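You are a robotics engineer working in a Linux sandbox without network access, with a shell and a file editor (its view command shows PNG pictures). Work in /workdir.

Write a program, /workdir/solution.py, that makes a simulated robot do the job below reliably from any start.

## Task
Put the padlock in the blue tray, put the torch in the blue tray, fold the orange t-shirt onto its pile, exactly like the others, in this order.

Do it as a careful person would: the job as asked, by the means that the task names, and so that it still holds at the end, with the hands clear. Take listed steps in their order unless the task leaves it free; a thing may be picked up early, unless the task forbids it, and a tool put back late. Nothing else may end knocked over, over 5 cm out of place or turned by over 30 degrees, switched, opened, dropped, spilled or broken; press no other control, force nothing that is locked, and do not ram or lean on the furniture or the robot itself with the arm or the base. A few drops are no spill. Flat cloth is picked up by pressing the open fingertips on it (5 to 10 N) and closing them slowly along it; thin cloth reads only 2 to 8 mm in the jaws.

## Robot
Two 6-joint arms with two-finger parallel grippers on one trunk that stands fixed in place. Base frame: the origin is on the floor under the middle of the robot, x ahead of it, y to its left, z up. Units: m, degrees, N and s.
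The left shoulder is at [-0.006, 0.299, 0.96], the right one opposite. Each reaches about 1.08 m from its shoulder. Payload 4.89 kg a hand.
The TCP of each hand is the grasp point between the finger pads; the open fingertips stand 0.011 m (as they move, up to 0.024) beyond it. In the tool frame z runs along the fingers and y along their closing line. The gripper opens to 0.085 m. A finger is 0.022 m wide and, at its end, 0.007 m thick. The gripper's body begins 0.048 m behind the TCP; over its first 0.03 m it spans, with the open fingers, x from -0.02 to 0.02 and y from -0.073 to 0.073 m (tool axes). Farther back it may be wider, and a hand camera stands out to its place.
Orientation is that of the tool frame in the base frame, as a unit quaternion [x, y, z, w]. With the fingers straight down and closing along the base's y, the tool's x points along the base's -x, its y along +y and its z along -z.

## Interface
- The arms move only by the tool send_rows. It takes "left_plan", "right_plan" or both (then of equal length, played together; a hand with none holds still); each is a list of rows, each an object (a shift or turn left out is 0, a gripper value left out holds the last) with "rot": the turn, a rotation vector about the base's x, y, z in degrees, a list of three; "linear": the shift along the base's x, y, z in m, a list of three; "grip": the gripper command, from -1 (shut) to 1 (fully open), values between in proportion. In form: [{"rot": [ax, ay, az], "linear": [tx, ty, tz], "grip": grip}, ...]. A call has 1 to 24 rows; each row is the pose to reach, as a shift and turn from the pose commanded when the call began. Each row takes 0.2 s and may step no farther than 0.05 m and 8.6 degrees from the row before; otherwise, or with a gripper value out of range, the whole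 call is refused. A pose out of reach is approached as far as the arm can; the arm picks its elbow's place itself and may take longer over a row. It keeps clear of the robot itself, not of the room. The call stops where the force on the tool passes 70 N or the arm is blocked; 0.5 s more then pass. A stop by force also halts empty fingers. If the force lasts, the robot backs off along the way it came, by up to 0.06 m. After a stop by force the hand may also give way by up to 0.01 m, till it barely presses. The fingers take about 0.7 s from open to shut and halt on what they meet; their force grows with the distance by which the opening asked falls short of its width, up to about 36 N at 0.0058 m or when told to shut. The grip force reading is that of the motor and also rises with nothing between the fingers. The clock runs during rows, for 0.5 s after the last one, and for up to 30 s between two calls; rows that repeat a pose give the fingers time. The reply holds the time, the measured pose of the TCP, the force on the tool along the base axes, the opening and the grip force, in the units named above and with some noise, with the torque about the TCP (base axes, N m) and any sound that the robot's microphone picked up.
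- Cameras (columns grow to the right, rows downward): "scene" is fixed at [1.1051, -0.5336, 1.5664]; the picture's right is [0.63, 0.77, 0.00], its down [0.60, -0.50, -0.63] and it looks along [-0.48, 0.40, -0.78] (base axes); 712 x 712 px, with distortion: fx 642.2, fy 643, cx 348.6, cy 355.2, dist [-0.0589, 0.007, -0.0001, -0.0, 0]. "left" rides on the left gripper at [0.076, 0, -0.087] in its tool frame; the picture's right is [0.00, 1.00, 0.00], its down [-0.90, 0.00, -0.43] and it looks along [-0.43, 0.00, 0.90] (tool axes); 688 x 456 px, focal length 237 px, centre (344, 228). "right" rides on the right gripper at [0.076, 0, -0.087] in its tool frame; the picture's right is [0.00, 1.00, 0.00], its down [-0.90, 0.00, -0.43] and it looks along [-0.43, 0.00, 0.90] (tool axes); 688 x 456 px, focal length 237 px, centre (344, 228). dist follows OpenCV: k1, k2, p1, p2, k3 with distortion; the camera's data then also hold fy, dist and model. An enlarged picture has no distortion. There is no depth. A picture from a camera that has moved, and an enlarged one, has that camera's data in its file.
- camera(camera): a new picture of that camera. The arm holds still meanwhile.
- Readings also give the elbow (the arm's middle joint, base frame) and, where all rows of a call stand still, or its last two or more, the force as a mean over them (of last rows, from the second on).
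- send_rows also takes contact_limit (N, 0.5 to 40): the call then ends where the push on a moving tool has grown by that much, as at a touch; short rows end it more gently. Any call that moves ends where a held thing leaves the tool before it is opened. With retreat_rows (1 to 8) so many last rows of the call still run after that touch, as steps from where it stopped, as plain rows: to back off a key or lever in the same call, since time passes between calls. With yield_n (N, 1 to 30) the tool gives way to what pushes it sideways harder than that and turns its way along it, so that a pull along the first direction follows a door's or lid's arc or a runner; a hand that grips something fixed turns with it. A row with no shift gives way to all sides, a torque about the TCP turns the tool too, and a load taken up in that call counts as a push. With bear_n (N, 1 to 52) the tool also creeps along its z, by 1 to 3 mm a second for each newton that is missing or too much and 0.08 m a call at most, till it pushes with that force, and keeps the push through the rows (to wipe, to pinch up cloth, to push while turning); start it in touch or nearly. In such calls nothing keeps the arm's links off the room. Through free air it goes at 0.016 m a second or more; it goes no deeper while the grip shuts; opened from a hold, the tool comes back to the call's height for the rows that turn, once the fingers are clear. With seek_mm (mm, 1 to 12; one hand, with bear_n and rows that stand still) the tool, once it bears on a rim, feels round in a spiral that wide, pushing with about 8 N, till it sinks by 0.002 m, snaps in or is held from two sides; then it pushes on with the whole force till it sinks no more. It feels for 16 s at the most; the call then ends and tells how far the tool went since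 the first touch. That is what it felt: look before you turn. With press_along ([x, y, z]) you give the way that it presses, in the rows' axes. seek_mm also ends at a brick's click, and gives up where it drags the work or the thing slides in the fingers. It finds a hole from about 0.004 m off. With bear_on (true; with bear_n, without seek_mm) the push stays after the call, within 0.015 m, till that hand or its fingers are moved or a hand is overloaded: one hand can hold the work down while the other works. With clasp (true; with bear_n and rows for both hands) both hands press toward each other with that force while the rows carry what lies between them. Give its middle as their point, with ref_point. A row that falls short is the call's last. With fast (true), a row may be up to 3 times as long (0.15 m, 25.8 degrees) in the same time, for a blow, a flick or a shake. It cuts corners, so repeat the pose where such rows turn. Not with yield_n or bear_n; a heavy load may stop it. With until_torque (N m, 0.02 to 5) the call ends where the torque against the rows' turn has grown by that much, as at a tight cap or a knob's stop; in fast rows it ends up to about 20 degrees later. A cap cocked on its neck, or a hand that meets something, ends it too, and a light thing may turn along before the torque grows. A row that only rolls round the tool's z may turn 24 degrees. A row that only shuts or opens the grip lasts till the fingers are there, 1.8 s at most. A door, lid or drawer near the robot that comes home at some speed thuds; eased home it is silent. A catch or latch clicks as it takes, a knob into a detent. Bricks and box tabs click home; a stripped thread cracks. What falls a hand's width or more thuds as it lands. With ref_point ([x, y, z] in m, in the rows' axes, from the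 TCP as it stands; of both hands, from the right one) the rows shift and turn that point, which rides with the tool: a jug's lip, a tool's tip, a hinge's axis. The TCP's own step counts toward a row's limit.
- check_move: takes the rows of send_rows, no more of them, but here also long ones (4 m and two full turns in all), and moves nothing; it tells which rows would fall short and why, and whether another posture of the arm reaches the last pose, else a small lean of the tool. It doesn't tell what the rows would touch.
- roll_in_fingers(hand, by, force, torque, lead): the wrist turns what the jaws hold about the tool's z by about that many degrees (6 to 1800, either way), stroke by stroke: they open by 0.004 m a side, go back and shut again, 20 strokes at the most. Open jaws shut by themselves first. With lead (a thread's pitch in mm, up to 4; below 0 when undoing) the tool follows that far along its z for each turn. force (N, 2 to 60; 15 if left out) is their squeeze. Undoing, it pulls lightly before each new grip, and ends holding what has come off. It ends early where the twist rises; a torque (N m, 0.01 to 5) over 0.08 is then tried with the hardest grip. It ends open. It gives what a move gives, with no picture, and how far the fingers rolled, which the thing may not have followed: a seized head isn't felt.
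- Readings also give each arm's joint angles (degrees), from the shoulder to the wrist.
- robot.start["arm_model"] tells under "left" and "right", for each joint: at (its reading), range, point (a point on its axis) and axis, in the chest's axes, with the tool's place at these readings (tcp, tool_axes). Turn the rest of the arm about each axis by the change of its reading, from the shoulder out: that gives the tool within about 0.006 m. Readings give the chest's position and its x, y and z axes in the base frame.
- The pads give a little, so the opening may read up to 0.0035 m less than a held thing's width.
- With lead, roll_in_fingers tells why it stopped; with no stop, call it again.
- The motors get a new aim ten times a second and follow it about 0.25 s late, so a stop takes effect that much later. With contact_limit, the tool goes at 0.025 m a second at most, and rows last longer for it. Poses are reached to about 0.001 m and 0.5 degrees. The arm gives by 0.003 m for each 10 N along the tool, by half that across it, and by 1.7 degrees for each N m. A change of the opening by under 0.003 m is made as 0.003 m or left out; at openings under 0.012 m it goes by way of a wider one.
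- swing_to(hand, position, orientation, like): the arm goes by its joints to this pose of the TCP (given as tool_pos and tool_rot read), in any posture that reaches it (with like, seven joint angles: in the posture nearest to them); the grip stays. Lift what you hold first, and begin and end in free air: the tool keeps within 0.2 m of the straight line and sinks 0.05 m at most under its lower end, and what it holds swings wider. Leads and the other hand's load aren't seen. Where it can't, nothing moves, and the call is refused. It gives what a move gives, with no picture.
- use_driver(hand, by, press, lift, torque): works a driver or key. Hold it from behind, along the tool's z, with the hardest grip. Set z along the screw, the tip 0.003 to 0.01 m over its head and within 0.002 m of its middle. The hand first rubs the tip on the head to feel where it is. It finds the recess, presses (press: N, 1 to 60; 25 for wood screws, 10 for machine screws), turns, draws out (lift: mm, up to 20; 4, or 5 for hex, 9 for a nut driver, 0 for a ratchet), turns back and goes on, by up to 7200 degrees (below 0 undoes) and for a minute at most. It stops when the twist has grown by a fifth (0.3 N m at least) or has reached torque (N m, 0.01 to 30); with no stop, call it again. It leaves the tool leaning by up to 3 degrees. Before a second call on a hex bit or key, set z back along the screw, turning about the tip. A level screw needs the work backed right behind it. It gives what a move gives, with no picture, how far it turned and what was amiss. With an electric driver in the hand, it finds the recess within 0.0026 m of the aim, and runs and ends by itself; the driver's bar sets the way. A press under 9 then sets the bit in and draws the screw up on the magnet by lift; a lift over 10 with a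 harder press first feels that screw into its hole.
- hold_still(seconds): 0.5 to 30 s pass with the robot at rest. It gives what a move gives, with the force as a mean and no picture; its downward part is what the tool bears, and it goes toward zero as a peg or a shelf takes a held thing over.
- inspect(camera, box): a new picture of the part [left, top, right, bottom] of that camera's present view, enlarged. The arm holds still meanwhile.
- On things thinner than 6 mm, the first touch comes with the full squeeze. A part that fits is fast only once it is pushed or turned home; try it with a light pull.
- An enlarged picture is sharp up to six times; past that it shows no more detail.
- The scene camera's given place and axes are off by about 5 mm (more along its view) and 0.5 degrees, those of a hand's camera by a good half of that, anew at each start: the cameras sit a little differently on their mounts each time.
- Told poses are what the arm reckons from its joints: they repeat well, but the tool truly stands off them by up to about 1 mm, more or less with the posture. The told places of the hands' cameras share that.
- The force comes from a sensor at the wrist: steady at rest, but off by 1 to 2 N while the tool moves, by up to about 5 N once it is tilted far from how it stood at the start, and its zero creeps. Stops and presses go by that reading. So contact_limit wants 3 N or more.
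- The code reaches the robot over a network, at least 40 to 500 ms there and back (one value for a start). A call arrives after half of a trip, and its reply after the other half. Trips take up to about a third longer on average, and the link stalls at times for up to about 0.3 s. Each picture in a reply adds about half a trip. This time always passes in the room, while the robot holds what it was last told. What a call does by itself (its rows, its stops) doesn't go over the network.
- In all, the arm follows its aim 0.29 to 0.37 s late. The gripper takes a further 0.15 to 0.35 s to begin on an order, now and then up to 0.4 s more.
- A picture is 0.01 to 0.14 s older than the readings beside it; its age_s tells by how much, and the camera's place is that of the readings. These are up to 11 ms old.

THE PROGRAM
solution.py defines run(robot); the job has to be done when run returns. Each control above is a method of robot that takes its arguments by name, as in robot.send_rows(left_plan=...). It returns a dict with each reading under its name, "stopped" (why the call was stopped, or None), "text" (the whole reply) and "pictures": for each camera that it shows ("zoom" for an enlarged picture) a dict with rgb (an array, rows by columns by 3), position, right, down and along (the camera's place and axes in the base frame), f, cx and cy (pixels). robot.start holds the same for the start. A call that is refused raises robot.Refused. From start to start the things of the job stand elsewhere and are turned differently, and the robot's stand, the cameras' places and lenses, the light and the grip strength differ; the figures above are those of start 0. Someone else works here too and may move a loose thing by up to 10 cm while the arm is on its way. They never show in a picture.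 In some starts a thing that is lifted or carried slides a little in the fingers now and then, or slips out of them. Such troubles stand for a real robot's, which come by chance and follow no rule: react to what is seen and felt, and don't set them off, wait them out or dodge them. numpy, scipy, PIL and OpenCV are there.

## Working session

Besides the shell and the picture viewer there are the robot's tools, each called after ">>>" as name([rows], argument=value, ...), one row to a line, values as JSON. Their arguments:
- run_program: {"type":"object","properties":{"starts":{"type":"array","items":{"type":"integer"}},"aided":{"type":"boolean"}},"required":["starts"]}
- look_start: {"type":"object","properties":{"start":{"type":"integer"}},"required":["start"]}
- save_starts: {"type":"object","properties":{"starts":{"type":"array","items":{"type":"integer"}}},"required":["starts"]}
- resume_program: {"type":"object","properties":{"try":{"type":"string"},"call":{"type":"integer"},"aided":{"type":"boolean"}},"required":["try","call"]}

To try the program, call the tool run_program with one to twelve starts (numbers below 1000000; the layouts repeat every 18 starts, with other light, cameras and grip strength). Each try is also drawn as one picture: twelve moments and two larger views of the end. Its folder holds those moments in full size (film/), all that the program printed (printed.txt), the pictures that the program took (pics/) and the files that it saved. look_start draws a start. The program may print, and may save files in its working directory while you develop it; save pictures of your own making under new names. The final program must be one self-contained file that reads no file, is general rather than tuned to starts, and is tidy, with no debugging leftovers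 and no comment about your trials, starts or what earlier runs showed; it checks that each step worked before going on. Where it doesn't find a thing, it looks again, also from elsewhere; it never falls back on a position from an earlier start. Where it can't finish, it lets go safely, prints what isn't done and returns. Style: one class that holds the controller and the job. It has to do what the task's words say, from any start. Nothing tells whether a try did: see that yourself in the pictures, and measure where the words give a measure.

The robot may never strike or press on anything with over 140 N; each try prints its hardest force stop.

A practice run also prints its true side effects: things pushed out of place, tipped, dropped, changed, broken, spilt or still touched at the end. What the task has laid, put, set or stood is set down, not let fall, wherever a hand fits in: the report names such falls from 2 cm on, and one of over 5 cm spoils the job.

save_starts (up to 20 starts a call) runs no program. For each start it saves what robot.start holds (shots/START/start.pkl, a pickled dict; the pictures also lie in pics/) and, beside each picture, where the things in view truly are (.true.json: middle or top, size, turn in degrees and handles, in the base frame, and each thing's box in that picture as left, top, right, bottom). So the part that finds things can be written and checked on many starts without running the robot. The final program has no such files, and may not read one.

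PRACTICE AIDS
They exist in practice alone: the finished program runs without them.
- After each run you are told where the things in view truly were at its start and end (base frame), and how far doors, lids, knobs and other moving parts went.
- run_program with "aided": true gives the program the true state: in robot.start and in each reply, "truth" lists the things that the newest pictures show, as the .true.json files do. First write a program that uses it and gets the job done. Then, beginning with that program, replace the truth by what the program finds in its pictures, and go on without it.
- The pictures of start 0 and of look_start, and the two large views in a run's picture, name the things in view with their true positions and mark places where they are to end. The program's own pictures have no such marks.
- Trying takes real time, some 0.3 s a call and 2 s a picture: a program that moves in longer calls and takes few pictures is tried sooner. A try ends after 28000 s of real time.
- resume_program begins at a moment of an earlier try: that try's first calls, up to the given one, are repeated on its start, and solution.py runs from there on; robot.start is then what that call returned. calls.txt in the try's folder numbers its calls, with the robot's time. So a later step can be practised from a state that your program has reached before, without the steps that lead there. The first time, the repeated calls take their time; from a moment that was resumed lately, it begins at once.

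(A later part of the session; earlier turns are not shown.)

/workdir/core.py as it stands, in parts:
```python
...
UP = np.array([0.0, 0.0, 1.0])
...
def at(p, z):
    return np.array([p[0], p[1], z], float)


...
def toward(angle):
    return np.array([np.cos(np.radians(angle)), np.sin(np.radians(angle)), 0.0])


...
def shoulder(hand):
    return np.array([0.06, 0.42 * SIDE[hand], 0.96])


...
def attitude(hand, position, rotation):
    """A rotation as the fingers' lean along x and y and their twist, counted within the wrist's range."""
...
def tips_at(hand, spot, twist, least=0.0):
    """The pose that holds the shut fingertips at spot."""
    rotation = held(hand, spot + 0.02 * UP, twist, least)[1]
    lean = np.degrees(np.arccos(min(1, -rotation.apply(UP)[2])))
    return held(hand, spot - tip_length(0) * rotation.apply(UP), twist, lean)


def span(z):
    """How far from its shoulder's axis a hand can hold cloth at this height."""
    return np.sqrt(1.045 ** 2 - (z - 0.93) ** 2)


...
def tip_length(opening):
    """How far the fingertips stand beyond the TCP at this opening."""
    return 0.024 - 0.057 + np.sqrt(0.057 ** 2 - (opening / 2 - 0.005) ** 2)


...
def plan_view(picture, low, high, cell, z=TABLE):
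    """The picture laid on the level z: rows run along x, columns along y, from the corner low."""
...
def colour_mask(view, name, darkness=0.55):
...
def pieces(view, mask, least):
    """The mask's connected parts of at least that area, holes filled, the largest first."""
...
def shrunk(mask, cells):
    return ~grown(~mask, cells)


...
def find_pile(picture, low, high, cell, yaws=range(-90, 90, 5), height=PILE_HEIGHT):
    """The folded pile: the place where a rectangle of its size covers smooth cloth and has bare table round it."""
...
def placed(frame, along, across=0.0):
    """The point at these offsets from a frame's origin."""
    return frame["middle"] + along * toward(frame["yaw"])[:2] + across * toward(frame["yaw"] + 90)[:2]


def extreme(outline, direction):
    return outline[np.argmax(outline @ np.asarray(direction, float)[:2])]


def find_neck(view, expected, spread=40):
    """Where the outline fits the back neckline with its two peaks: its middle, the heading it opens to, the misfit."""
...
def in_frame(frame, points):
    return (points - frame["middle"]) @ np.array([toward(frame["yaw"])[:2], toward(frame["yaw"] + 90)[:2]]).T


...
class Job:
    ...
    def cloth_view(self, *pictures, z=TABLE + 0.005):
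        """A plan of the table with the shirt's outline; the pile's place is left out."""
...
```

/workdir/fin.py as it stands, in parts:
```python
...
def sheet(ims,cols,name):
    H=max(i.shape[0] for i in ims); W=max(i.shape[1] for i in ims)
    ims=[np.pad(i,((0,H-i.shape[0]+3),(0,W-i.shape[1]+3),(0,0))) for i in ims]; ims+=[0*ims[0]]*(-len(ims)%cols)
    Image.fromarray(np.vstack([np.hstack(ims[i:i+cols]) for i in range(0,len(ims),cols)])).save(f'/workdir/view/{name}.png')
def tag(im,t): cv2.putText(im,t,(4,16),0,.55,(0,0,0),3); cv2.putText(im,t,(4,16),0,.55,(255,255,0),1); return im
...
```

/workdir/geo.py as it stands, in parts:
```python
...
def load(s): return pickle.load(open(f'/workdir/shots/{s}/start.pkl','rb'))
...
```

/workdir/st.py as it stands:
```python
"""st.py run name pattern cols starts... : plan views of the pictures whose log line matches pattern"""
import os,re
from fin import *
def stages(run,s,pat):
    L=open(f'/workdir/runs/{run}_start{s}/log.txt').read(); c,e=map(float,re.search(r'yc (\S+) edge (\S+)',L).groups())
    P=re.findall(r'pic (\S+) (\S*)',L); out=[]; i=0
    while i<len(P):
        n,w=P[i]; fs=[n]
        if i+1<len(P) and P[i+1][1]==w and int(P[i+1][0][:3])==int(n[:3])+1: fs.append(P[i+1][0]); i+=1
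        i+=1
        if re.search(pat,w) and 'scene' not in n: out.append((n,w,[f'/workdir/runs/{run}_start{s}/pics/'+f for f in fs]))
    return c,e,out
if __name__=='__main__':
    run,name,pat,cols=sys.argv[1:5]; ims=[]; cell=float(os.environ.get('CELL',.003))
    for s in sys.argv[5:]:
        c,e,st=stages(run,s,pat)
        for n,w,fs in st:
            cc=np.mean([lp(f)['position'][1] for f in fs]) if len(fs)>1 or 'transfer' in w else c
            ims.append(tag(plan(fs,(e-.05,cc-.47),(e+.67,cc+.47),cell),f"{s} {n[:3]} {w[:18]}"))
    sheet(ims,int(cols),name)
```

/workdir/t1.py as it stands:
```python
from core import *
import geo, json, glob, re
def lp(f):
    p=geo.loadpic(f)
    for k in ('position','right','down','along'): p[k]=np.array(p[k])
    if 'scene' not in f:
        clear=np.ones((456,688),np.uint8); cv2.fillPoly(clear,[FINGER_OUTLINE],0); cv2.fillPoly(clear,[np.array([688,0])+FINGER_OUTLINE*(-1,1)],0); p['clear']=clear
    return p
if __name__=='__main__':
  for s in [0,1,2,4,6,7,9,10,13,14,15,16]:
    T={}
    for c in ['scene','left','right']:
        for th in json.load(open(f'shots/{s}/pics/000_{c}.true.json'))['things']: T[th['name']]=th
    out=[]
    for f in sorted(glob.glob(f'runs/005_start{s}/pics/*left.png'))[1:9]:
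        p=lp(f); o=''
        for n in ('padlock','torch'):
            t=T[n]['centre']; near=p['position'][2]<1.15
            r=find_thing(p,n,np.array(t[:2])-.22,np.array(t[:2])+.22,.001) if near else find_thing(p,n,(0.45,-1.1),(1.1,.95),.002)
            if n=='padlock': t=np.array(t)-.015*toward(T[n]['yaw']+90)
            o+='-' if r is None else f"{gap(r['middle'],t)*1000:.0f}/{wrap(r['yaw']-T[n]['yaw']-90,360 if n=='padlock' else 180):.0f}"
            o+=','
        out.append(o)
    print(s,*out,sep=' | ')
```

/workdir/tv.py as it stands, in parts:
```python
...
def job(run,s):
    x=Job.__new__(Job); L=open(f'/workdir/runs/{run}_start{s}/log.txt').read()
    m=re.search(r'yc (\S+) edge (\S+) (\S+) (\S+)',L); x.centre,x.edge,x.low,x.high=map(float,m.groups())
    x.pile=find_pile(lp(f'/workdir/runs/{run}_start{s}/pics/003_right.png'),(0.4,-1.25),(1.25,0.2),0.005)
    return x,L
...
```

>>> run_program(starts=[0,2,4,14], aided=true)

```text
start 0: the program crashed; ended at 26 s after 16 calls; force stops 0; side effects: none; picture: runs/011_start0/film.png
truly, at the start (base frame, m): padlock middle [0.725, -0.042, 0.749], turned -107.0 degrees; blue tray inside top [0.87, 0.0, 0.744], turned -90.0 degrees; torch middle [0.843, -0.181, 0.754], turned -125.0 degrees; orange t-shirt middle [0.901, -0.423, 0.781], its own corners (two of the hem, then the upper outer ends) [[0.783, -0.343, 0.742], [0.907, -0.405, 0.741], [0.797, -0.472, 0.743], [0.857, -0.328, 0.741]], the middle of its top edge [1.033, -0.471, 0.749], 13% lying open
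truly, at the end (base frame, m): padlock middle [0.725, -0.042, 0.749], turned -107.0 degrees; blue tray inside top [0.87, 0.0, 0.744], turned -90.0 degrees; torch middle [0.843, -0.181, 0.754], turned -125.0 degrees; orange t-shirt middle [0.901, -0.423, 0.781], its own corners (two of the hem, then the upper outer ends) [[0.783, -0.343, 0.742], [0.907, -0.405, 0.741], [0.797, -0.472, 0.743], [0.857, -0.328, 0.741]], the middle of its top edge [1.033, -0.471, 0.749], 13% lying open; folded orange t-shirt middle [0.871, -0.896, 0.769], turned -66.0 degrees; folded orange t-shirt middle [0.873, -0.907, 0.749], turned -69.0 degrees
home [ 0.84  -0.913] 13.0 | true [([0.85, -0.909, 0.749], -80.0)]
{'middle': array([ 0.84  , -0.7125]), 'yaw': -9.0}
  aimed [ 0.84  -0.713] -9
False [ 0.838 -0.715] -10.0 | true [([0.847, -0.725, 0.749], -102.0)]
  aimed [ 0.84  -0.913] 13
True [ 0.865 -0.902] 24.0 | true [([0.873, -0.907, 0.749], -69.0)]
Traceback (most recent call last):
  File "solution.py", line 18, in run
    f=x.slide_pile(g,loaded); print('  aimed',f['middle'].round(3),round(f['yaw'])); x.look_at_pile(f); rep(loaded)
  File "/workdir/core.py", line 799, in slide_pile
    raise Setback("the pile is out of reach")
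core.Setback: the pile is out of reach

start 2: the program ran to its end; ended at 27 s after 16 calls; force stops 0; side effects: none; picture: runs/011_start2/film.png
truly, at the start (base frame, m): padlock middle [0.595, 0.281, 0.749], turned -47.0 degrees; blue tray inside top [0.77, 0.2, 0.744], turned -90.0 degrees; torch middle [0.712, 0.032, 0.754], turned -24.0 degrees; orange t-shirt middle [0.809, -0.181, 0.781], its own corners (two of the hem, then the upper outer ends) [[0.687, -0.105, 0.742], [0.813, -0.163, 0.741], [0.706, -0.234, 0.743], [0.761, -0.087, 0.741]], the middle of its top edge [0.942, -0.224, 0.749], 13% lying open; blue tray middle [0.77, 0.2, 0.757], turned -90.0 degrees
truly, at the end (base frame, m): padlock middle [0.595, 0.281, 0.749], turned -47.0 degrees; blue tray inside top [0.77, 0.2, 0.744], turned -90.0 degrees; torch middle [0.712, 0.032, 0.754], turned -24.0 degrees; orange t-shirt middle [0.809, -0.181, 0.781], its own corners (two of the hem, then the upper outer ends) [[0.687, -0.105, 0.742], [0.813, -0.163, 0.741], [0.706, -0.234, 0.743], [0.761, -0.087, 0.741]], the middle of its top edge [0.942, -0.224, 0.749], 13% lying open; folded orange t-shirt middle [0.764, -0.74, 0.769], turned -75.0 degrees; folded orange t-shirt middle [0.768, -0.738, 0.749], turned -77.0 degrees
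home [ 0.755 -0.738] 14.0 | true [([0.766, -0.735, 0.749], -78.0)]
{'middle': array([ 0.705 , -0.5375]), 'yaw': 14.0}
  aimed [ 0.705 -0.538] 14
False [ 0.708 -0.548] 14.0 | true [([0.718, -0.548, 0.749], -78.0)]
  aimed [ 0.755 -0.738] 14
True [ 0.758 -0.745] 14.0 | true [([0.768, -0.738, 0.749], -77.0)]
     !! ['stopped in row 2 (right hand): the held thing left the tool; the commanded pose is now the measured one']

start 4: the program ran to its end; ended at 38 s after 21 calls; force stops 0; side effects: none; picture: runs/011_start4/film.png
truly, at the start (base frame, m): padlock middle [0.689, 0.217, 0.749], turned -103.0 degrees; blue tray inside top [0.82, 0.15, 0.744], turned -90.0 degrees; torch middle [0.624, 0.13, 0.754], turned 106.0 degrees; orange t-shirt middle [0.863, -0.338, 0.781], its own corners (two of the hem, then the upper outer ends) [[0.737, -0.271, 0.742], [0.866, -0.32, 0.741], [0.765, -0.399, 0.743], [0.808, -0.248, 0.741]], the middle of its top edge [0.999, -0.371, 0.749], 13% lying open; blue tray middle [0.82, 0.15, 0.757], turned -90.0 degrees
truly, at the end (base frame, m): padlock middle [0.689, 0.217, 0.749], turned -103.0 degrees; blue tray inside top [0.82, 0.15, 0.744], turned -90.0 degrees; torch middle [0.624, 0.13, 0.754], turned 106.0 degrees; orange t-shirt middle [0.863, -0.338, 0.781], its own corners (two of the hem, then the upper outer ends) [[0.737, -0.271, 0.742], [0.866, -0.32, 0.741], [0.765, -0.399, 0.743], [0.808, -0.248, 0.741]], the middle of its top edge [0.999, -0.371, 0.749], 13% lying open; folded orange t-shirt middle [0.905, -0.708, 0.769], turned -70.0 degrees; folded orange t-shirt middle [0.906, -0.714, 0.749], turned -73.0 degrees
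home [ 0.89  -0.718] 20.0 | true [([0.9, -0.721, 0.749], -73.0)]
{'middle': array([ 0.77  , -0.6175]), 'yaw': 10.0}
  aimed [ 0.77  -0.618] 10
False [ 0.778 -0.62 ] 9.0 | true [([0.785, -0.616, 0.749], -83.0)]
  aimed [ 0.871 -0.722] 20
True [ 0.854 -0.732] 23.0 | true [([0.863, -0.736, 0.749], -71.0)]
  aimed [ 0.89  -0.718] 20
True [ 0.898 -0.713] 20.0 | true [([0.906, -0.714, 0.749], -73.0)]

start 14: the program ran to its end; ended at 23 s after 16 calls; force stops 0; side effects: none; picture: runs/011_start14/film.png
truly, at the start (base frame, m): padlock middle [0.702, 0.565, 0.749], turned 120.0 degrees; blue tray inside top [0.87, 0.4, 0.744], turned -90.0 degrees; torch middle [0.725, 0.459, 0.754], turned -88.0 degrees; orange t-shirt middle [0.916, -0.107, 0.781], its own corners (two of the hem, then the upper outer ends) [[0.803, -0.02, 0.742], [0.923, -0.089, 0.741], [0.81, -0.15, 0.743], [0.877, -0.009, 0.741]], the middle of its top edge [1.045, -0.162, 0.749], 13% lying open
truly, at the end (base frame, m): padlock middle [0.702, 0.565, 0.749], turned 120.0 degrees; blue tray inside top [0.87, 0.4, 0.744], turned -90.0 degrees; torch middle [0.725, 0.459, 0.754], turned -88.0 degrees; orange t-shirt middle [0.916, -0.107, 0.781], its own corners (two of the hem, then the upper outer ends) [[0.803, -0.02, 0.742], [0.923, -0.089, 0.741], [0.81, -0.15, 0.743], [0.877, -0.009, 0.741]], the middle of its top edge [1.045, -0.162, 0.749], 13% lying open; folded orange t-shirt middle [0.971, -0.376, 0.769], turned -79.0 degrees; folded orange t-shirt middle [0.977, -0.375, 0.749], turned -82.0 degrees
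home [ 0.96  -0.398] 7.0 | true [([0.978, -0.391, 0.749], -85.0)]
{'middle': array([ 0.81  , -0.3975]), 'yaw': 7.0}
  aimed [ 0.81  -0.398] 7
False [ 0.82 -0.4 ] 7.0 | true [([0.835, -0.391, 0.749], -85.0)]
  aimed [ 0.96  -0.398] 7
True [ 0.96  -0.385] 10.0 | true [([0.977, -0.375, 0.749], -82.0)]
```

```bash
cd /workdir && CELL=.0032 python3 st.py 008 a 'take_hem' 5 1 2 3 4 5 8 9 10 12 13 14 16 && for s in 1 2 3 4 5 8 9 10 12 13 14 16; do echo $s $(grep -c . runs/008_start$s/log.txt) $(grep -E 'NOHEM|NONECK|SETBACK|FRONT' runs/008_start$s/log.txt | tr '\n' ';' | cut -c1-200) $(tail -1 runs/008_start$s/calls.txt | cut -c1-60) $(grep -o '^\[ *[0-9]*\]' runs/008_start$s/log.txt | tail -1); done
```

```text
1 137 NONECK;FRONT False;FRONT True; 115 250.8 s camera [ 2836]
2 116 FRONT True; 99 223.5 s camera [ 2608]
3 115 FRONT False;FRONT True; 100 253.5 s camera [ 2727]
4 120 FRONT True; 103 262.5 s camera [ 2797]
5 78 NONECK; 70 157.6 s camera [ 1543]
8 89 NONECK;NONECK; 80 178.4 s camera [ 2094]
9 83 NOHEM;NOHEM;NOHEM; 74 154.5 s camera [ 1842]
10 135 SETBACK the torch has been moved;SETBACK the torch has been moved;SETBACK the torch has been moved;SETBACK the torch has been moved;SETBACK lost sight of it;FRONT True; 118 205.5 s camera [ 2241]
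12 89 NONECK;NONECK; 80 198.2 s camera [ 2061]
13 107 FRONT True;SETBACK a pinch missed the shirt; 89 179.0 s camera [ 2262]
14 74 SETBACK a place is out of reach; 68 130.9 s camera [ 1416]
16 69 SETBACK a place is out of reach; 64 121.3 s camera [ 1267]
```

View /workdir/view/a.png

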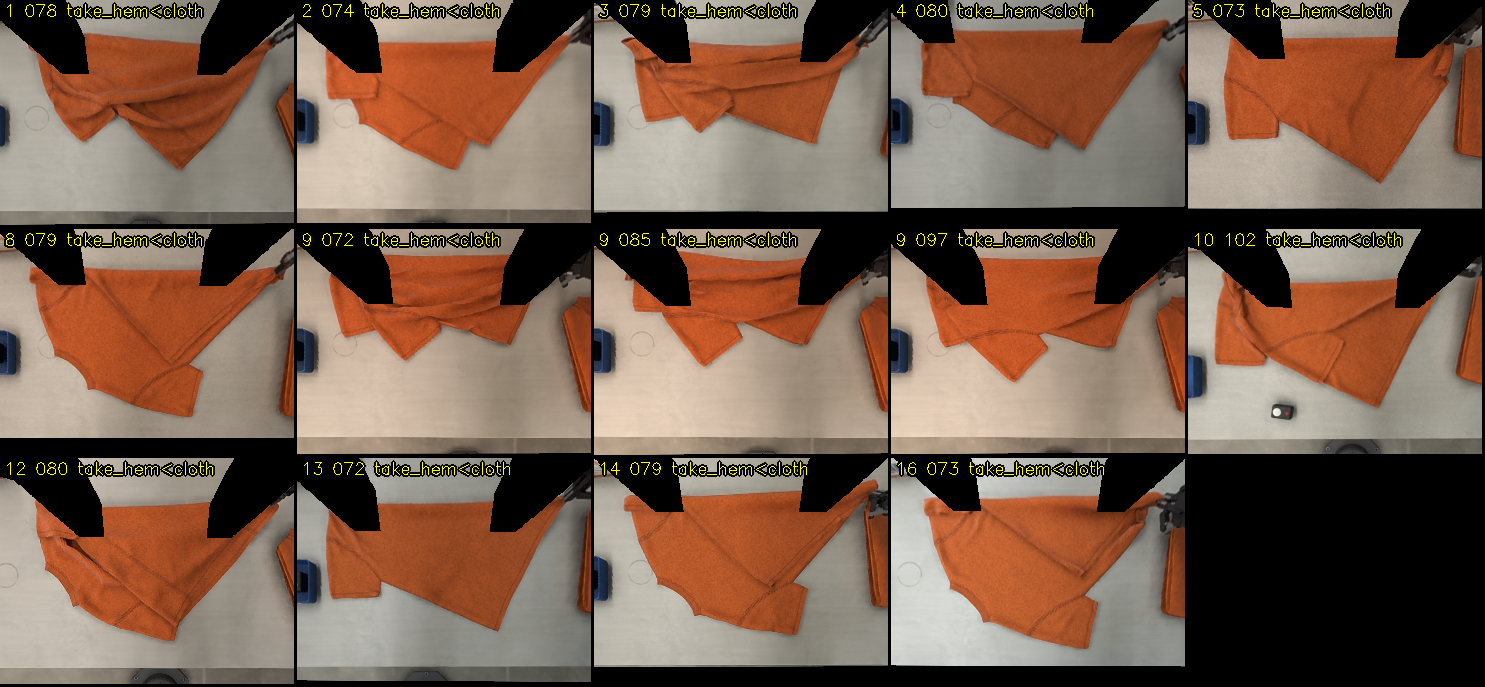

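```bash
cd /workdir && CELL=.0032 python3 st.py 008 a 'look_down' 5 1 2 3 4 5 10 13
```

```text
(no output)
```

View /workdir/view/a.png

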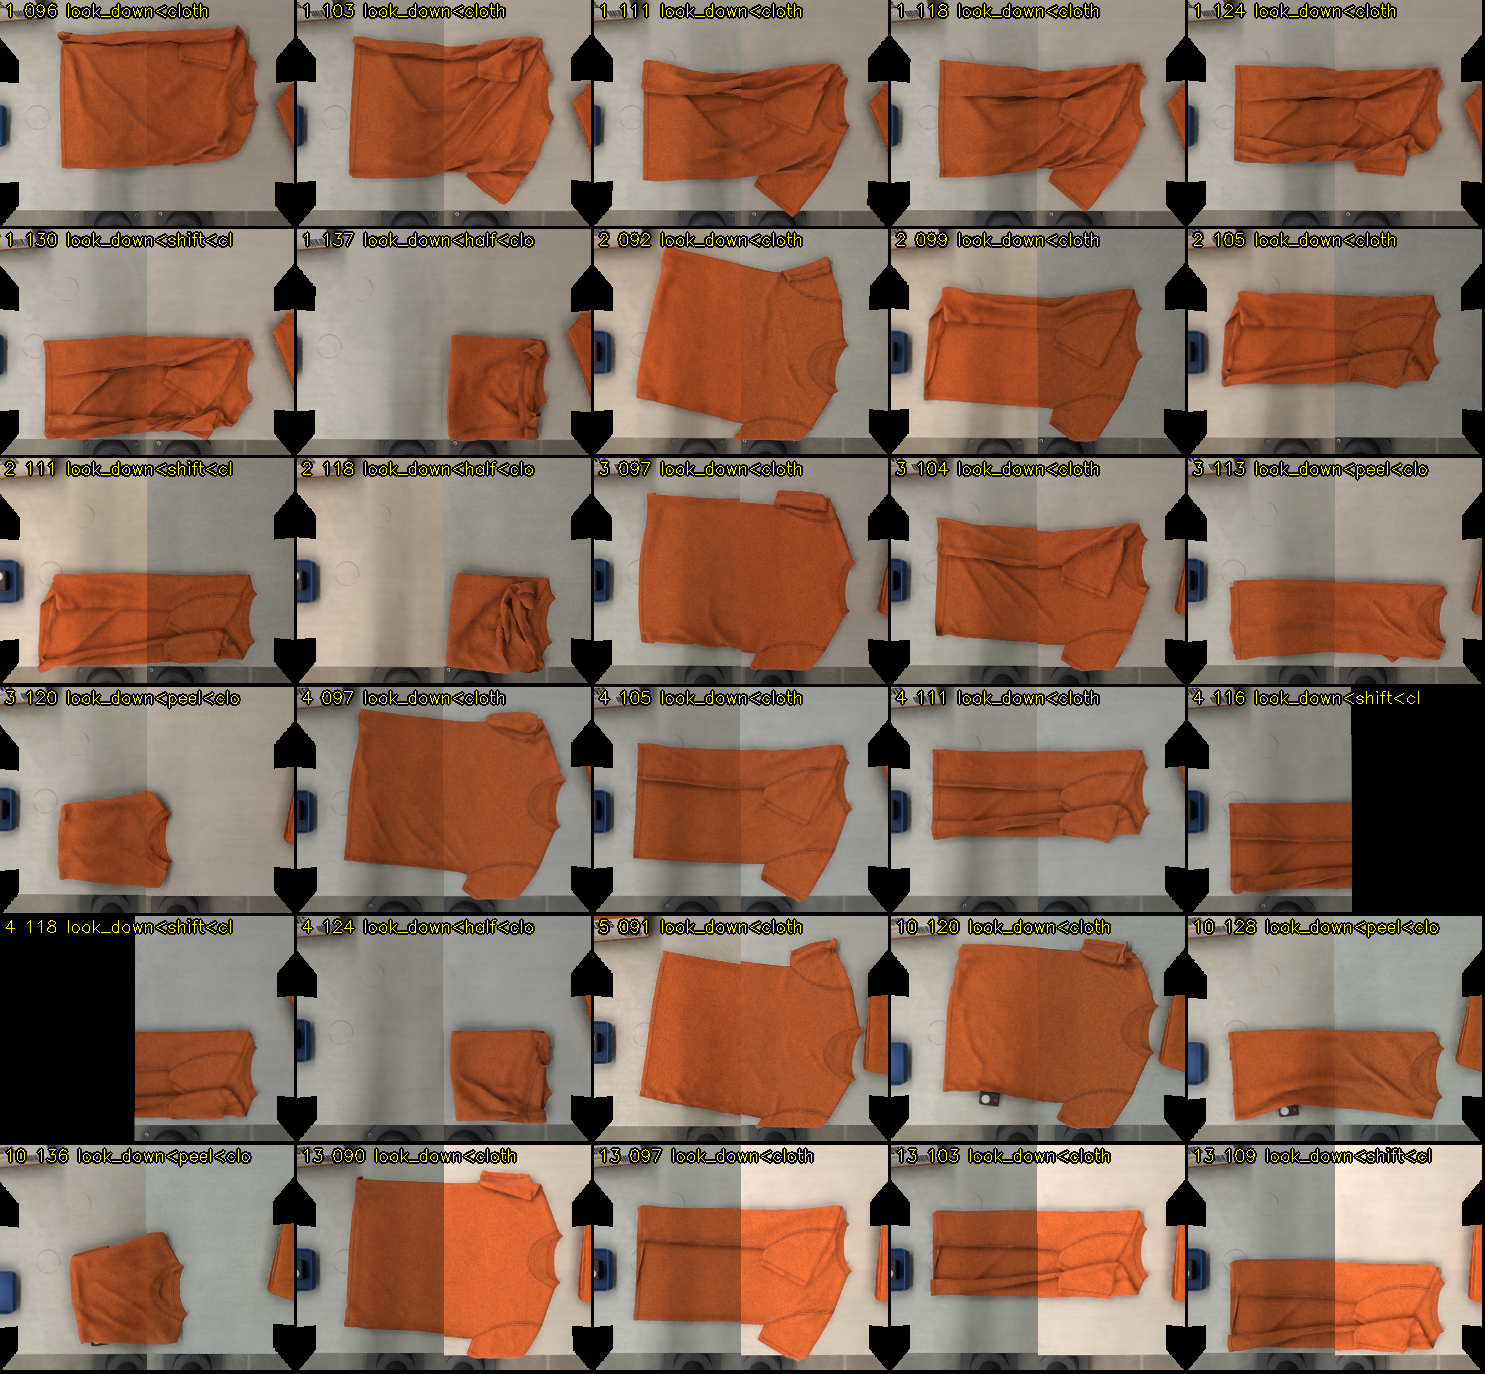

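```bash
cd /workdir && cat > t3.py <<'E'
from fin import *
ims=[]
for run,s,n,c in (('008',4,98,None),('008',3,98,None),('008',3,121,None),('008',10,137,None),('011',2,4,None),('011',14,4,None)):
    f=glob.glob(f'runs/{run}_start{s}/pics/{n:03d}_*.png')[0]; p=lp(f); m=p['position'][:2]
    if run=='008':
        v=plan_view(p,m-.35,m+.35,.003); sh=pieces(v,colour_mask(v,'cloth'),.02); o=min(sh,key=lambda q:gap(q['outline'].mean(0),m+(0,.1)))['outline']; c=extreme(o,(0,-1)); c=np.array([o[o[:,1]<c[1]+.03,0].mean(),c[1]+.07]); z=.746
    else:
        q=find_pile(p,m-.4,m+.4,.005); c=placed(q,.1); z=.77
    v=plan_view(p,c-.17,c+.17,.0007,z); ims.append(tag(np.ascontiguousarray(v['rgb'][::-1,::-1]),f'{s} {n} h{p["position"][2]-.74:.2f}'))
sheet(ims,3,'a')
E
python3 t3.py
```

```text
Traceback (most recent call last):
  File "/workdir/t3.py", line 4, in <module>
    f=glob.glob(f'runs/{run}_start{s}/pics/{n:03d}_*.png')[0]; p=lp(f); m=p['position'][:2]
      ~~~~~~~~~~~~~~~~~~~~~~~~~~~~~~~~~~~~~~~~~~~~~~~~~~~~^^^
IndexError: list index out of range
```

View /workdir/view/a.png

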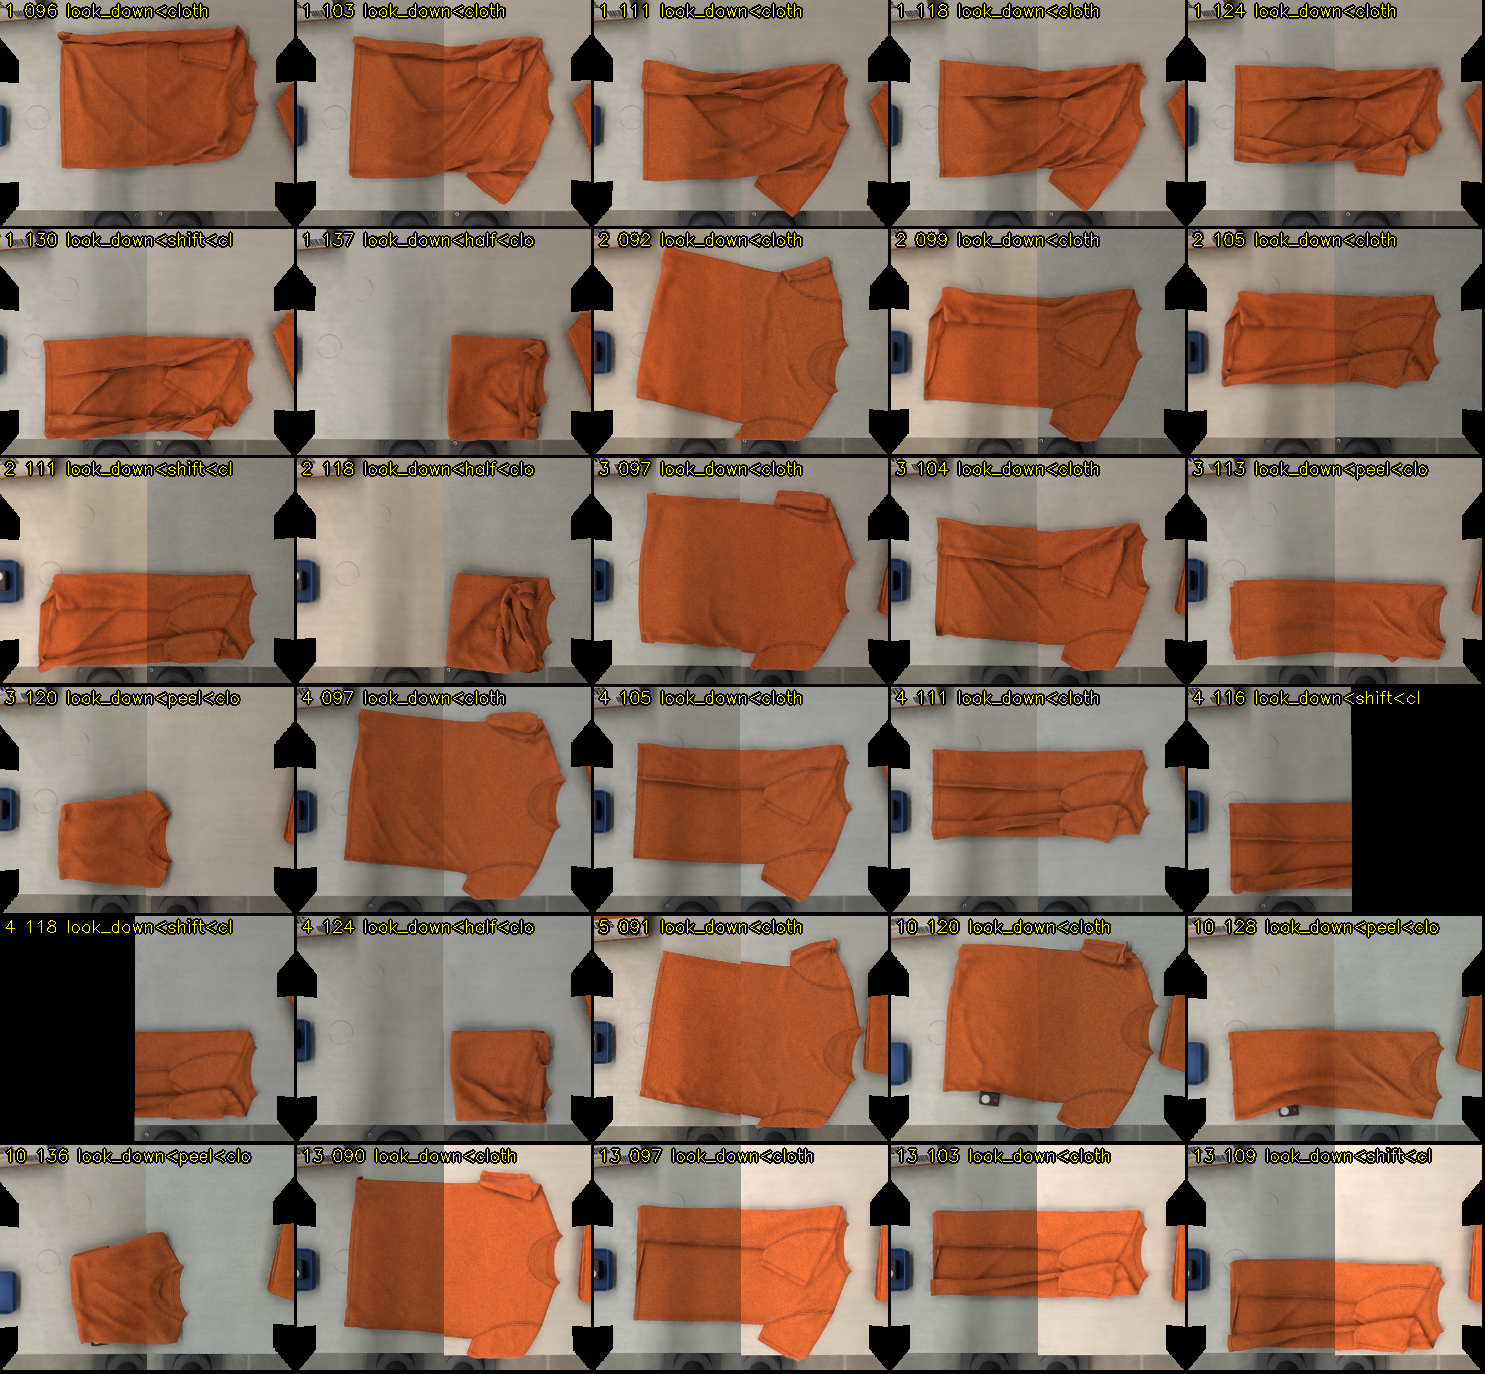

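```bash
cd /workdir && ls runs/011_start2/pics/*.png | xargs -n1 basename | tr '\n' ' '; sed -i "s/('011',2,4,None),('011',14,4,None)/('011',2,5,None),('011',14,5,None)/" t3.py; python3 t3.py && echo ok
```

```text
000_left.png 000_right.png 000_scene.png 002_left.png 003_right.png 005_right.png 013_right.png 020_right.png Traceback (most recent call last):
  File "/workdir/t3.py", line 4, in <module>
    f=glob.glob(f'runs/{run}_start{s}/pics/{n:03d}_*.png')[0]; p=lp(f); m=p['position'][:2]
      ~~~~~~~~~~~~~~~~~~~~~~~~~~~~~~~~~~~~~~~~~~~~~~~~~~~~^^^
IndexError: list index out of range
```

```bash
cd /workdir && grep look_down runs/008_start{4,3,10}/log.txt | grep pic | awk '{print $1,$3}' | sed 's/runs.008_//;s/.log.txt//' | tr '\n' ' '; ls runs/011_start14/pics/*.png | xargs -n1 basename | tr '\n' ' '
```

```text
start4: 097_left.png start4: 098_right.png start4: 105_left.png start4: 106_right.png start4: 111_left.png start4: 112_right.png start4: 116_left.png start4: 118_right.png start4: 124_left.png start4: 125_right.png start3: 097_left.png start3: 098_right.png start3: 104_left.png start3: 105_right.png start3: 113_left.png start3: 114_right.png start3: 120_left.png start3: 121_right.png start10: 120_left.png start10: 121_right.png start10: 128_left.png start10: 129_right.png start10: 136_left.png start10: 137_right.png 000_left.png 000_right.png 000_scene.png 002_left.png 003_right.png 006_right.png 013_right.png 020_right.png 
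```

```bash
cd /workdir && sed -i "s/('011',14,5,None)/('011',14,6,None)/" t3.py; python3 t3.py && echo ok
```

```text
ok
```

View /workdir/view/a.png

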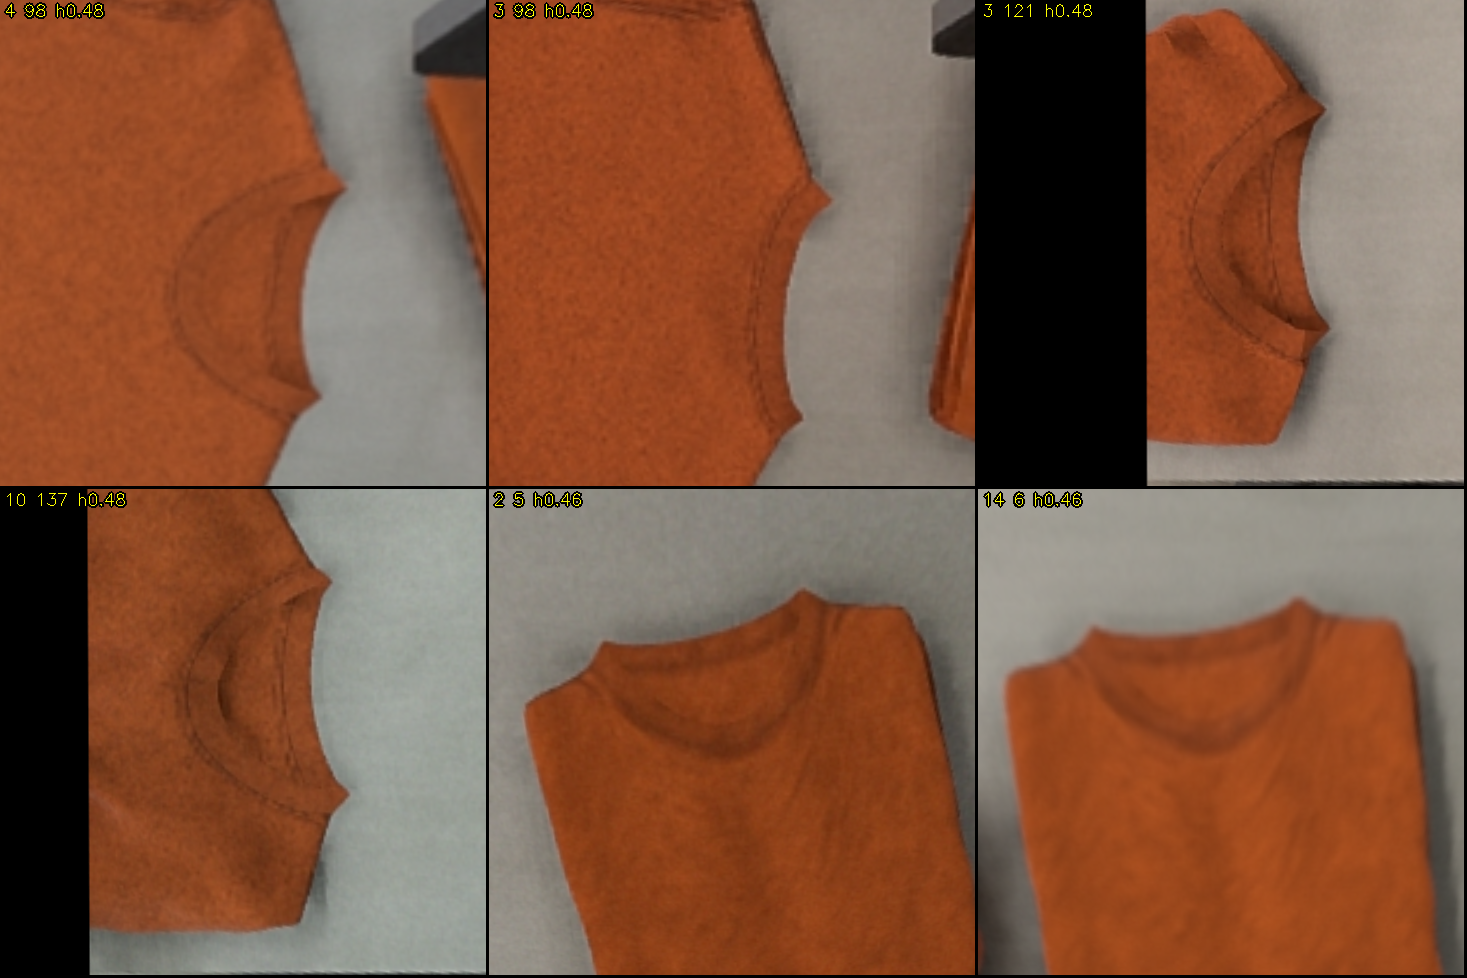

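```bash
cd /workdir && grep -ho '"name": "folded[^}]*}' runs/011_start*/pics/*.json 2>/dev/null | head -3; ls runs/011_start2/ runs/011_start2/pics | head -40 | tr '\n' ' '; cat > t3.py <<'E'
from fin import *
def find_collar(picture, guess, reach, z, spread=15):
    """The neck's frame by the dark seam of the front collar, with that seam's contrast."""
    cell, size = 0.0015, 80
    margin = reach + size * cell
    view = plan_view(picture, guess["middle"] - margin, guess["middle"] + margin, cell, z)
    shade = np.log(view["rgb"][..., 0] + 10, dtype=np.float32)
    dips = np.clip(cv2.GaussianBlur(shade, (0, 0), 3.5) - cv2.GaussianBlur(shade, (0, 0), 0.8), -0.035, 0.035)
    dips *= shrunk(colour_mask(view, "cloth"), 4)
    angles = np.radians(np.linspace(-72, 72, 120))
    seam = np.column_stack([0.02 - 0.103 * np.cos(angles), 0.087 * np.sin(angles)])
    best = dict(contrast=-1)
    for yaw in guess["yaw"] + np.arange(-spread, spread + 1, 3):
        stencil = np.zeros((2 * size + 1, 2 * size + 1), np.float32)
        cells = np.rint(seam @ np.array([toward(yaw)[:2], toward(yaw + 90)[:2]]) / cell).astype(int) + size
        np.add.at(stencil, tuple(cells.T), 1 / len(cells))
        score = cv2.matchTemplate(dips, stencil, cv2.TM_CCORR)
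        index = np.unravel_index(np.argmax(score), score.shape)
        if score[index] > best["contrast"]:
            best = dict(middle=view["low"] + (np.array(index) + size) * cell, yaw=float(yaw), contrast=float(score[index]))
    return best
from tv import job
for s,n in ((2,93),(4,98),(13,91),(10,121),(5,92),(3,105),(3,121),(10,137),(1,97),(3,98),(2,100),(4,106),(13,98),(10,129),(3,114)):
    x,L=job('008',s); p=lp(glob.glob(f'runs/008_start{s}/pics/{n:03d}_*.png')[0]); v=x.cloth_view(p); k=find_neck(v,-90)
    c=find_collar(p,k,.06,.745); print(s,n,'neck %.4f'%k['misfit'],k['yaw'],'collar %.4f'%c['contrast'],in_frame(k,c['middle']).round(3),c['yaw']-k['yaw'])
for s,n in ((2,5),(14,6),(4,5),(0,5)):
    p=lp(sorted(glob.glob(f'runs/011_start{s}/pics/*_right.png'))[2]); m=p['position'][:2]; q=find_pile(p,m-.4,m+.4,.005); q=find_pile(p,m-.4,m+.4,.0025,q['yaw']+np.arange(-4,5))
    v=plan_view(p,q['middle']-.25,q['middle']+.25,.001,.77); o=min(pieces(v,colour_mask(v,'cloth'),.02),key=lambda a:gap(a['outline'].mean(0),q['middle']))['outline']; f=in_frame(q,o)
    c=find_collar(p,dict(q,middle=placed(q,.15)),.05,.77); v['shirt']=pieces(v,colour_mask(v,'cloth'),.02)[0]; v['known']=v['seen']; k=find_neck(v,q['yaw'])
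    print(s,q['middle'].round(3),q['yaw'],f.min(0).round(3),f.max(0).round(3),'collar',in_frame(q,c['middle']).round(3),c['yaw'],round(c['contrast'],4),'neck',in_frame(q,k['middle']).round(3),k['yaw'],round(k['misfit'],4))
E
python3 t3.py
```

```text
runs/011_start2/: calls.txt film film.png log.txt pics printed.txt solution.py  runs/011_start2/pics: 000_left.json 000_left.png 000_right.json 000_right.png 000_scene.json 000_scene.png 002_left.json 002_left.png 003_right.json 003_right.png 005_right.json 005_right.png 013_right.json 013_right.png 020_right.json 020_right.png 2 93 neck 0.0013 -102.0 collar 0.0292 [-0.001 -0.   ] -3.0
4 98 neck 0.0015 -96.0 collar 0.0267 [-0.001 -0.005] 3.0
13 91 neck 0.0012 -92.0 collar 0.0306 [ 0.003 -0.003] 0.0
10 121 neck 0.0014 -95.0 collar 0.0256 [ 0.005 -0.006] 3.0
5 92 neck 0.0052 -100.0 collar 0.0248 [0.001 0.002] 3.0
3 105 neck 0.0023 -87.0 collar 0.0184 [ 0.015 -0.01 ] 12.0
3 121 neck 0.0027 -88.0 collar 0.0237 [ 0.009 -0.009] 12.0
10 137 neck 0.0016 -85.0 collar 0.0280 [ 0.001 -0.002] -3.0
1 97 neck 0.0047 -91.0 collar 0.0187 [ 0.011 -0.03 ] 15.0
3 98 neck 0.0014 -97.0 collar 0.0076 [ 0.062 -0.023] -12.0
2 100 neck 0.0017 -91.0 collar 0.0105 [0.053 0.058] 6.0
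4 106 neck 0.0022 -88.0 collar 0.0107 [ 0.06  -0.013] -12.0/workdir/t3.py:7: RuntimeWarning: divide by zero encountered in log
  shade = np.log(view["rgb"][..., 0] + 10, dtype=np.float32)
/workdir/t3.py:8: RuntimeWarning: invalid value encountered in subtract
  dips = np.clip(cv2.GaussianBlur(shade, (0, 0), 3.5) - cv2.GaussianBlur(shade, (0, 0), 0.8), -0.035, 0.035)
Traceback (most recent call last):
  File "/workdir/t3.py", line 25, in <module>
    c=find_collar(p,k,.06,.745); print(s,n,'neck %.4f'%k['misfit'],k['yaw'],'collar %.4f'%c['contrast'],in_frame(k,c['middle']).round(3),c['yaw']-k['yaw'])
                                                                                                                   ~^^^^^^^^^^
KeyError: 'middle'
```

```bash
cd /workdir && sed -i 's/view\["rgb"\]\[..., 0\] + 10, dtype=np.float32/view["rgb"][..., 0] + np.float32(10)/; s/spread=15/spread=0/' t3.py && python3 t3.py
```

```text
2 93 neck 0.0013 -102.0 collar 0.0278 [-0.001 -0.   ] 0.0
4 98 neck 0.0015 -96.0 collar 0.0261 [-0.001 -0.005] 0.0
13 91 neck 0.0012 -92.0 collar 0.0306 [ 0.003 -0.003] 0.0
10 121 neck 0.0014 -95.0 collar 0.0254 [ 0.005 -0.006] 0.0
5 92 neck 0.0052 -100.0 collar 0.0245 [0.001 0.002] 0.0
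3 105 neck 0.0023 -87.0 collar 0.0177 [ 0.015 -0.01 ] 0.0
3 121 neck 0.0027 -88.0 collar 0.0219 [ 0.009 -0.008] 0.0
10 137 neck 0.0016 -85.0 collar 0.0271 [ 0.001 -0.002] 0.0
1 97 neck 0.0047 -91.0 collar 0.0156 [ 0.01 -0.03] 0.0
3 98 neck 0.0014 -97.0 collar 0.0072 [ 0.063 -0.024] 0.0
2 100 neck 0.0017 -91.0 collar 0.0101 [0.053 0.058] 0.0
4 106 neck 0.0022 -88.0 collar 0.0104 [ 0.06  -0.013] 0.0
13 98 neck 0.0022 -89.0 collar 0.0098 [ 0.06  -0.012] 0.0
10 129 neck 0.0025 -91.0 collar 0.0295 [ 0.006 -0.006] 0.0
3 114 neck 0.0039 -89.0 collar 0.0229 [ 0.015 -0.   ] 0.0
2 [ 0.755 -0.736] 14.0 [-0.175 -0.144] [0.181 0.141] collar [0.173 0.001] 14.0 0.0283 neck [ 0.163 -0.002] 15.0 0.0044
14 [ 0.96  -0.398] 7.0 [-0.177 -0.143] [0.184 0.144] collar [0.179 0.004] 7.0 0.028 neck [0.166 0.01 ] 8.0 0.0041
4 [ 0.892 -0.716] 19.0 [-0.176 -0.139] [0.181 0.143] collar [0.175 0.005] 19.0 0.0271 neck [0.162 0.012] 20.0 0.0043
0 [ 0.839 -0.912] 14.0 [-0.176 -0.141] [0.181 0.139] collar [0.176 0.001] 14.0 0.0282 neck [0.163 0.004] 13.0 0.004
```

```bash
cd /workdir && python3 - <<'E'
from core import *
for z in (0.76,0.79,1.0,1.1,1.32):
    out=[]
    for d in np.arange(.82,1.08,.03):
        sp=at(shoulder('left')+d*toward(-50),z); p,R=tips_at('left',sp,0); tip=p+tip_length(0)*R.apply(UP)
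        out.append('%.2f:%d/%d'%(d,np.hypot(*attitude('left',p,R)[:2]),1000*np.linalg.norm(tip-sp)))
    print(z,round(span(z),3),' '.join(out))
E
cat > /tmp/lay.py <<'E'
import sys,glob,json; sys.path.insert(0,'/workdir')
from t1 import *
for s in range(18):
    d=json.load(open(f'/workdir/shots/{s}/pics/000_scene.true.json')); t=[q for q in d['things'] if q['name']=='blue tray inside'][0]['top']
    fs=sorted(f for k in range(0,120,18) for f in glob.glob(f'/workdir/runs/*_start{s+k}/pics/003_right.png'))
    p=None
    for f in fs[::-1]:
        p=find_pile(lp(f),(0.4,-1.25),(1.25,0.2),0.005)
        if p: break
    print(s,t[:2],p and (p['middle'].round(2).tolist(),p['yaw']))
E
python3 /tmp/lay.py
```

```text
0.76 1.031 0.82:0/0 0.85:0/0 0.88:0/0 0.91:3/0 0.94:11/0 0.97:19/0 1.00:31/0 1.03:43/0 1.06:47/0
0.79 1.036 0.82:0/0 0.85:0/0 0.88:0/0 0.91:7/0 0.94:11/0 0.97:19/0 1.00:31/0 1.03:43/0 1.06:51/3
1.0 1.043 0.82:0/0 0.85:3/0 0.88:11/0 0.91:15/0 0.94:23/0 0.97:31/0 1.00:39/0 1.03:51/0 1.06:55/1
1.1 1.031 0.82:7/0 0.85:15/0 0.88:19/0 0.91:27/0 0.94:31/0 0.97:39/0 1.00:47/0 1.03:59/0 1.06:63/0
1.32 0.969 0.82:35/0 0.85:43/0 0.88:47/0 0.91:55/0 0.94:63/0 0.97:71/0 1.00:75/0 1.03:75/0 1.06:79/19
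0 [0.87, 0.0] ([0.84, -0.91], 10.0)
1 [0.77, 0.3] ([0.76, -0.57], 20.0)
2 [0.77, 0.2] ([0.75, -0.74], 15.0)
3 [0.72, 0.25] ([0.76, -0.61], -10.0)
4 [0.82, 0.15] ([0.88, -0.72], 20.0)
5 [0.72, 0.25] ([0.78, -0.52], -5.0)
6 [0.82, 0.15] ([0.83, -0.78], -5.0)
7 [0.77, 0.2] ([0.79, -0.74], 15.0)
8 [0.72, 0.15] ([0.68, -0.67], -5.0)
9 [0.82, 0.4] ([0.82, -0.39], 15.0)
10 [0.65, 0.294] ([0.78, -0.46], -10.0)
11 [0.82, 0.35] None
12 [0.72, 0.45] ([0.74, -0.52], 20.0)
13 [0.72, 0.15] ([0.78, -0.68], -5.0)
14 [0.87, 0.4] ([0.95, -0.4], 5.0)
15 [0.87, 0.4] ([0.83, -0.55], 0.0)
16 [0.87, 0.5] ([0.92, -0.39], -5.0)
17 [0.82, 0.5] ([0.86, -0.3], 5.0)
```

```bash
cd /workdir && cat runs/008_start*/log.txt | grep -B1 '!!' | grep -v '^--' | sed -E 's/^\[.*\] t=[0-9.]+ ([^ ]*) .*/\1/' | paste - - | sed -E 's/[0-9]+(\.[0-9]+)?/N/g' | cut -c1-230 | sort | uniq -c | sort -rn | head -20; grep -h -A1 -B2 '!!' runs/011_start2/log.txt | cut -c1-200
```

```text
     23 set_down<put_in_tray<rigid	     !! ["stopped in row N (left hand): the force on the tool changed by as much as was asked; the commanded pose now lies on the row's line, as far along as the tool got"]
     11 stretch<take_side<cloth	     !! ["stopped in row N (left hand): the force on the tool changed by as much as was asked; the commanded pose now lies on the row's line, as far along as the tool got"]
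      9 stretch<take_hem<cloth	     !! ["stopped in row N (left hand): the force on the tool changed by as much as was asked; the commanded pose now lies on the row's line, as far along as the tool got"]
      6 stretch<take_side<cloth	     !! ["stopped in row N (right hand): the force on the tool changed by as much as was asked; the commanded pose now lies on the row's line, as far along as the tool got"]
      5 stretch<take_hem<cloth	     !! ["stopped in row N (right hand): the force on the tool changed by as much as was asked; the commanded pose now lies on the row's line, as far along as the tool got"]
      1 pinch<half<cloth	     !! ['left hand out of reach, approached as far as the arm can: row N (row N: the arm would meet the other arm; short by N m and N degrees)']
      1 haul<peel<cloth	     !! ['right hand out of reach, approached as far as the arm can: row N (row N: the arm would meet the other arm; short by N m and N degrees)']
[   21] t=13.7 slide_pile n=16 | r [0.707, -0.54, 0.786] F[2.0, -5.7, 9.2] w86.6
[   24] t=15.2 slide_pile n=2 | r [0.706, -0.537, 0.88] F[-0.5, 0.1, 0.0] w85.1
     !! ['stopped in row 2 (right hand): the held thing left the tool; the commanded pose is now the measured one']
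[   25] t=16.9 look_at_pile n=4 | r [0.768, -0.537, 1.103] F[-0.3, 0.4, -0.3] w85.1
```

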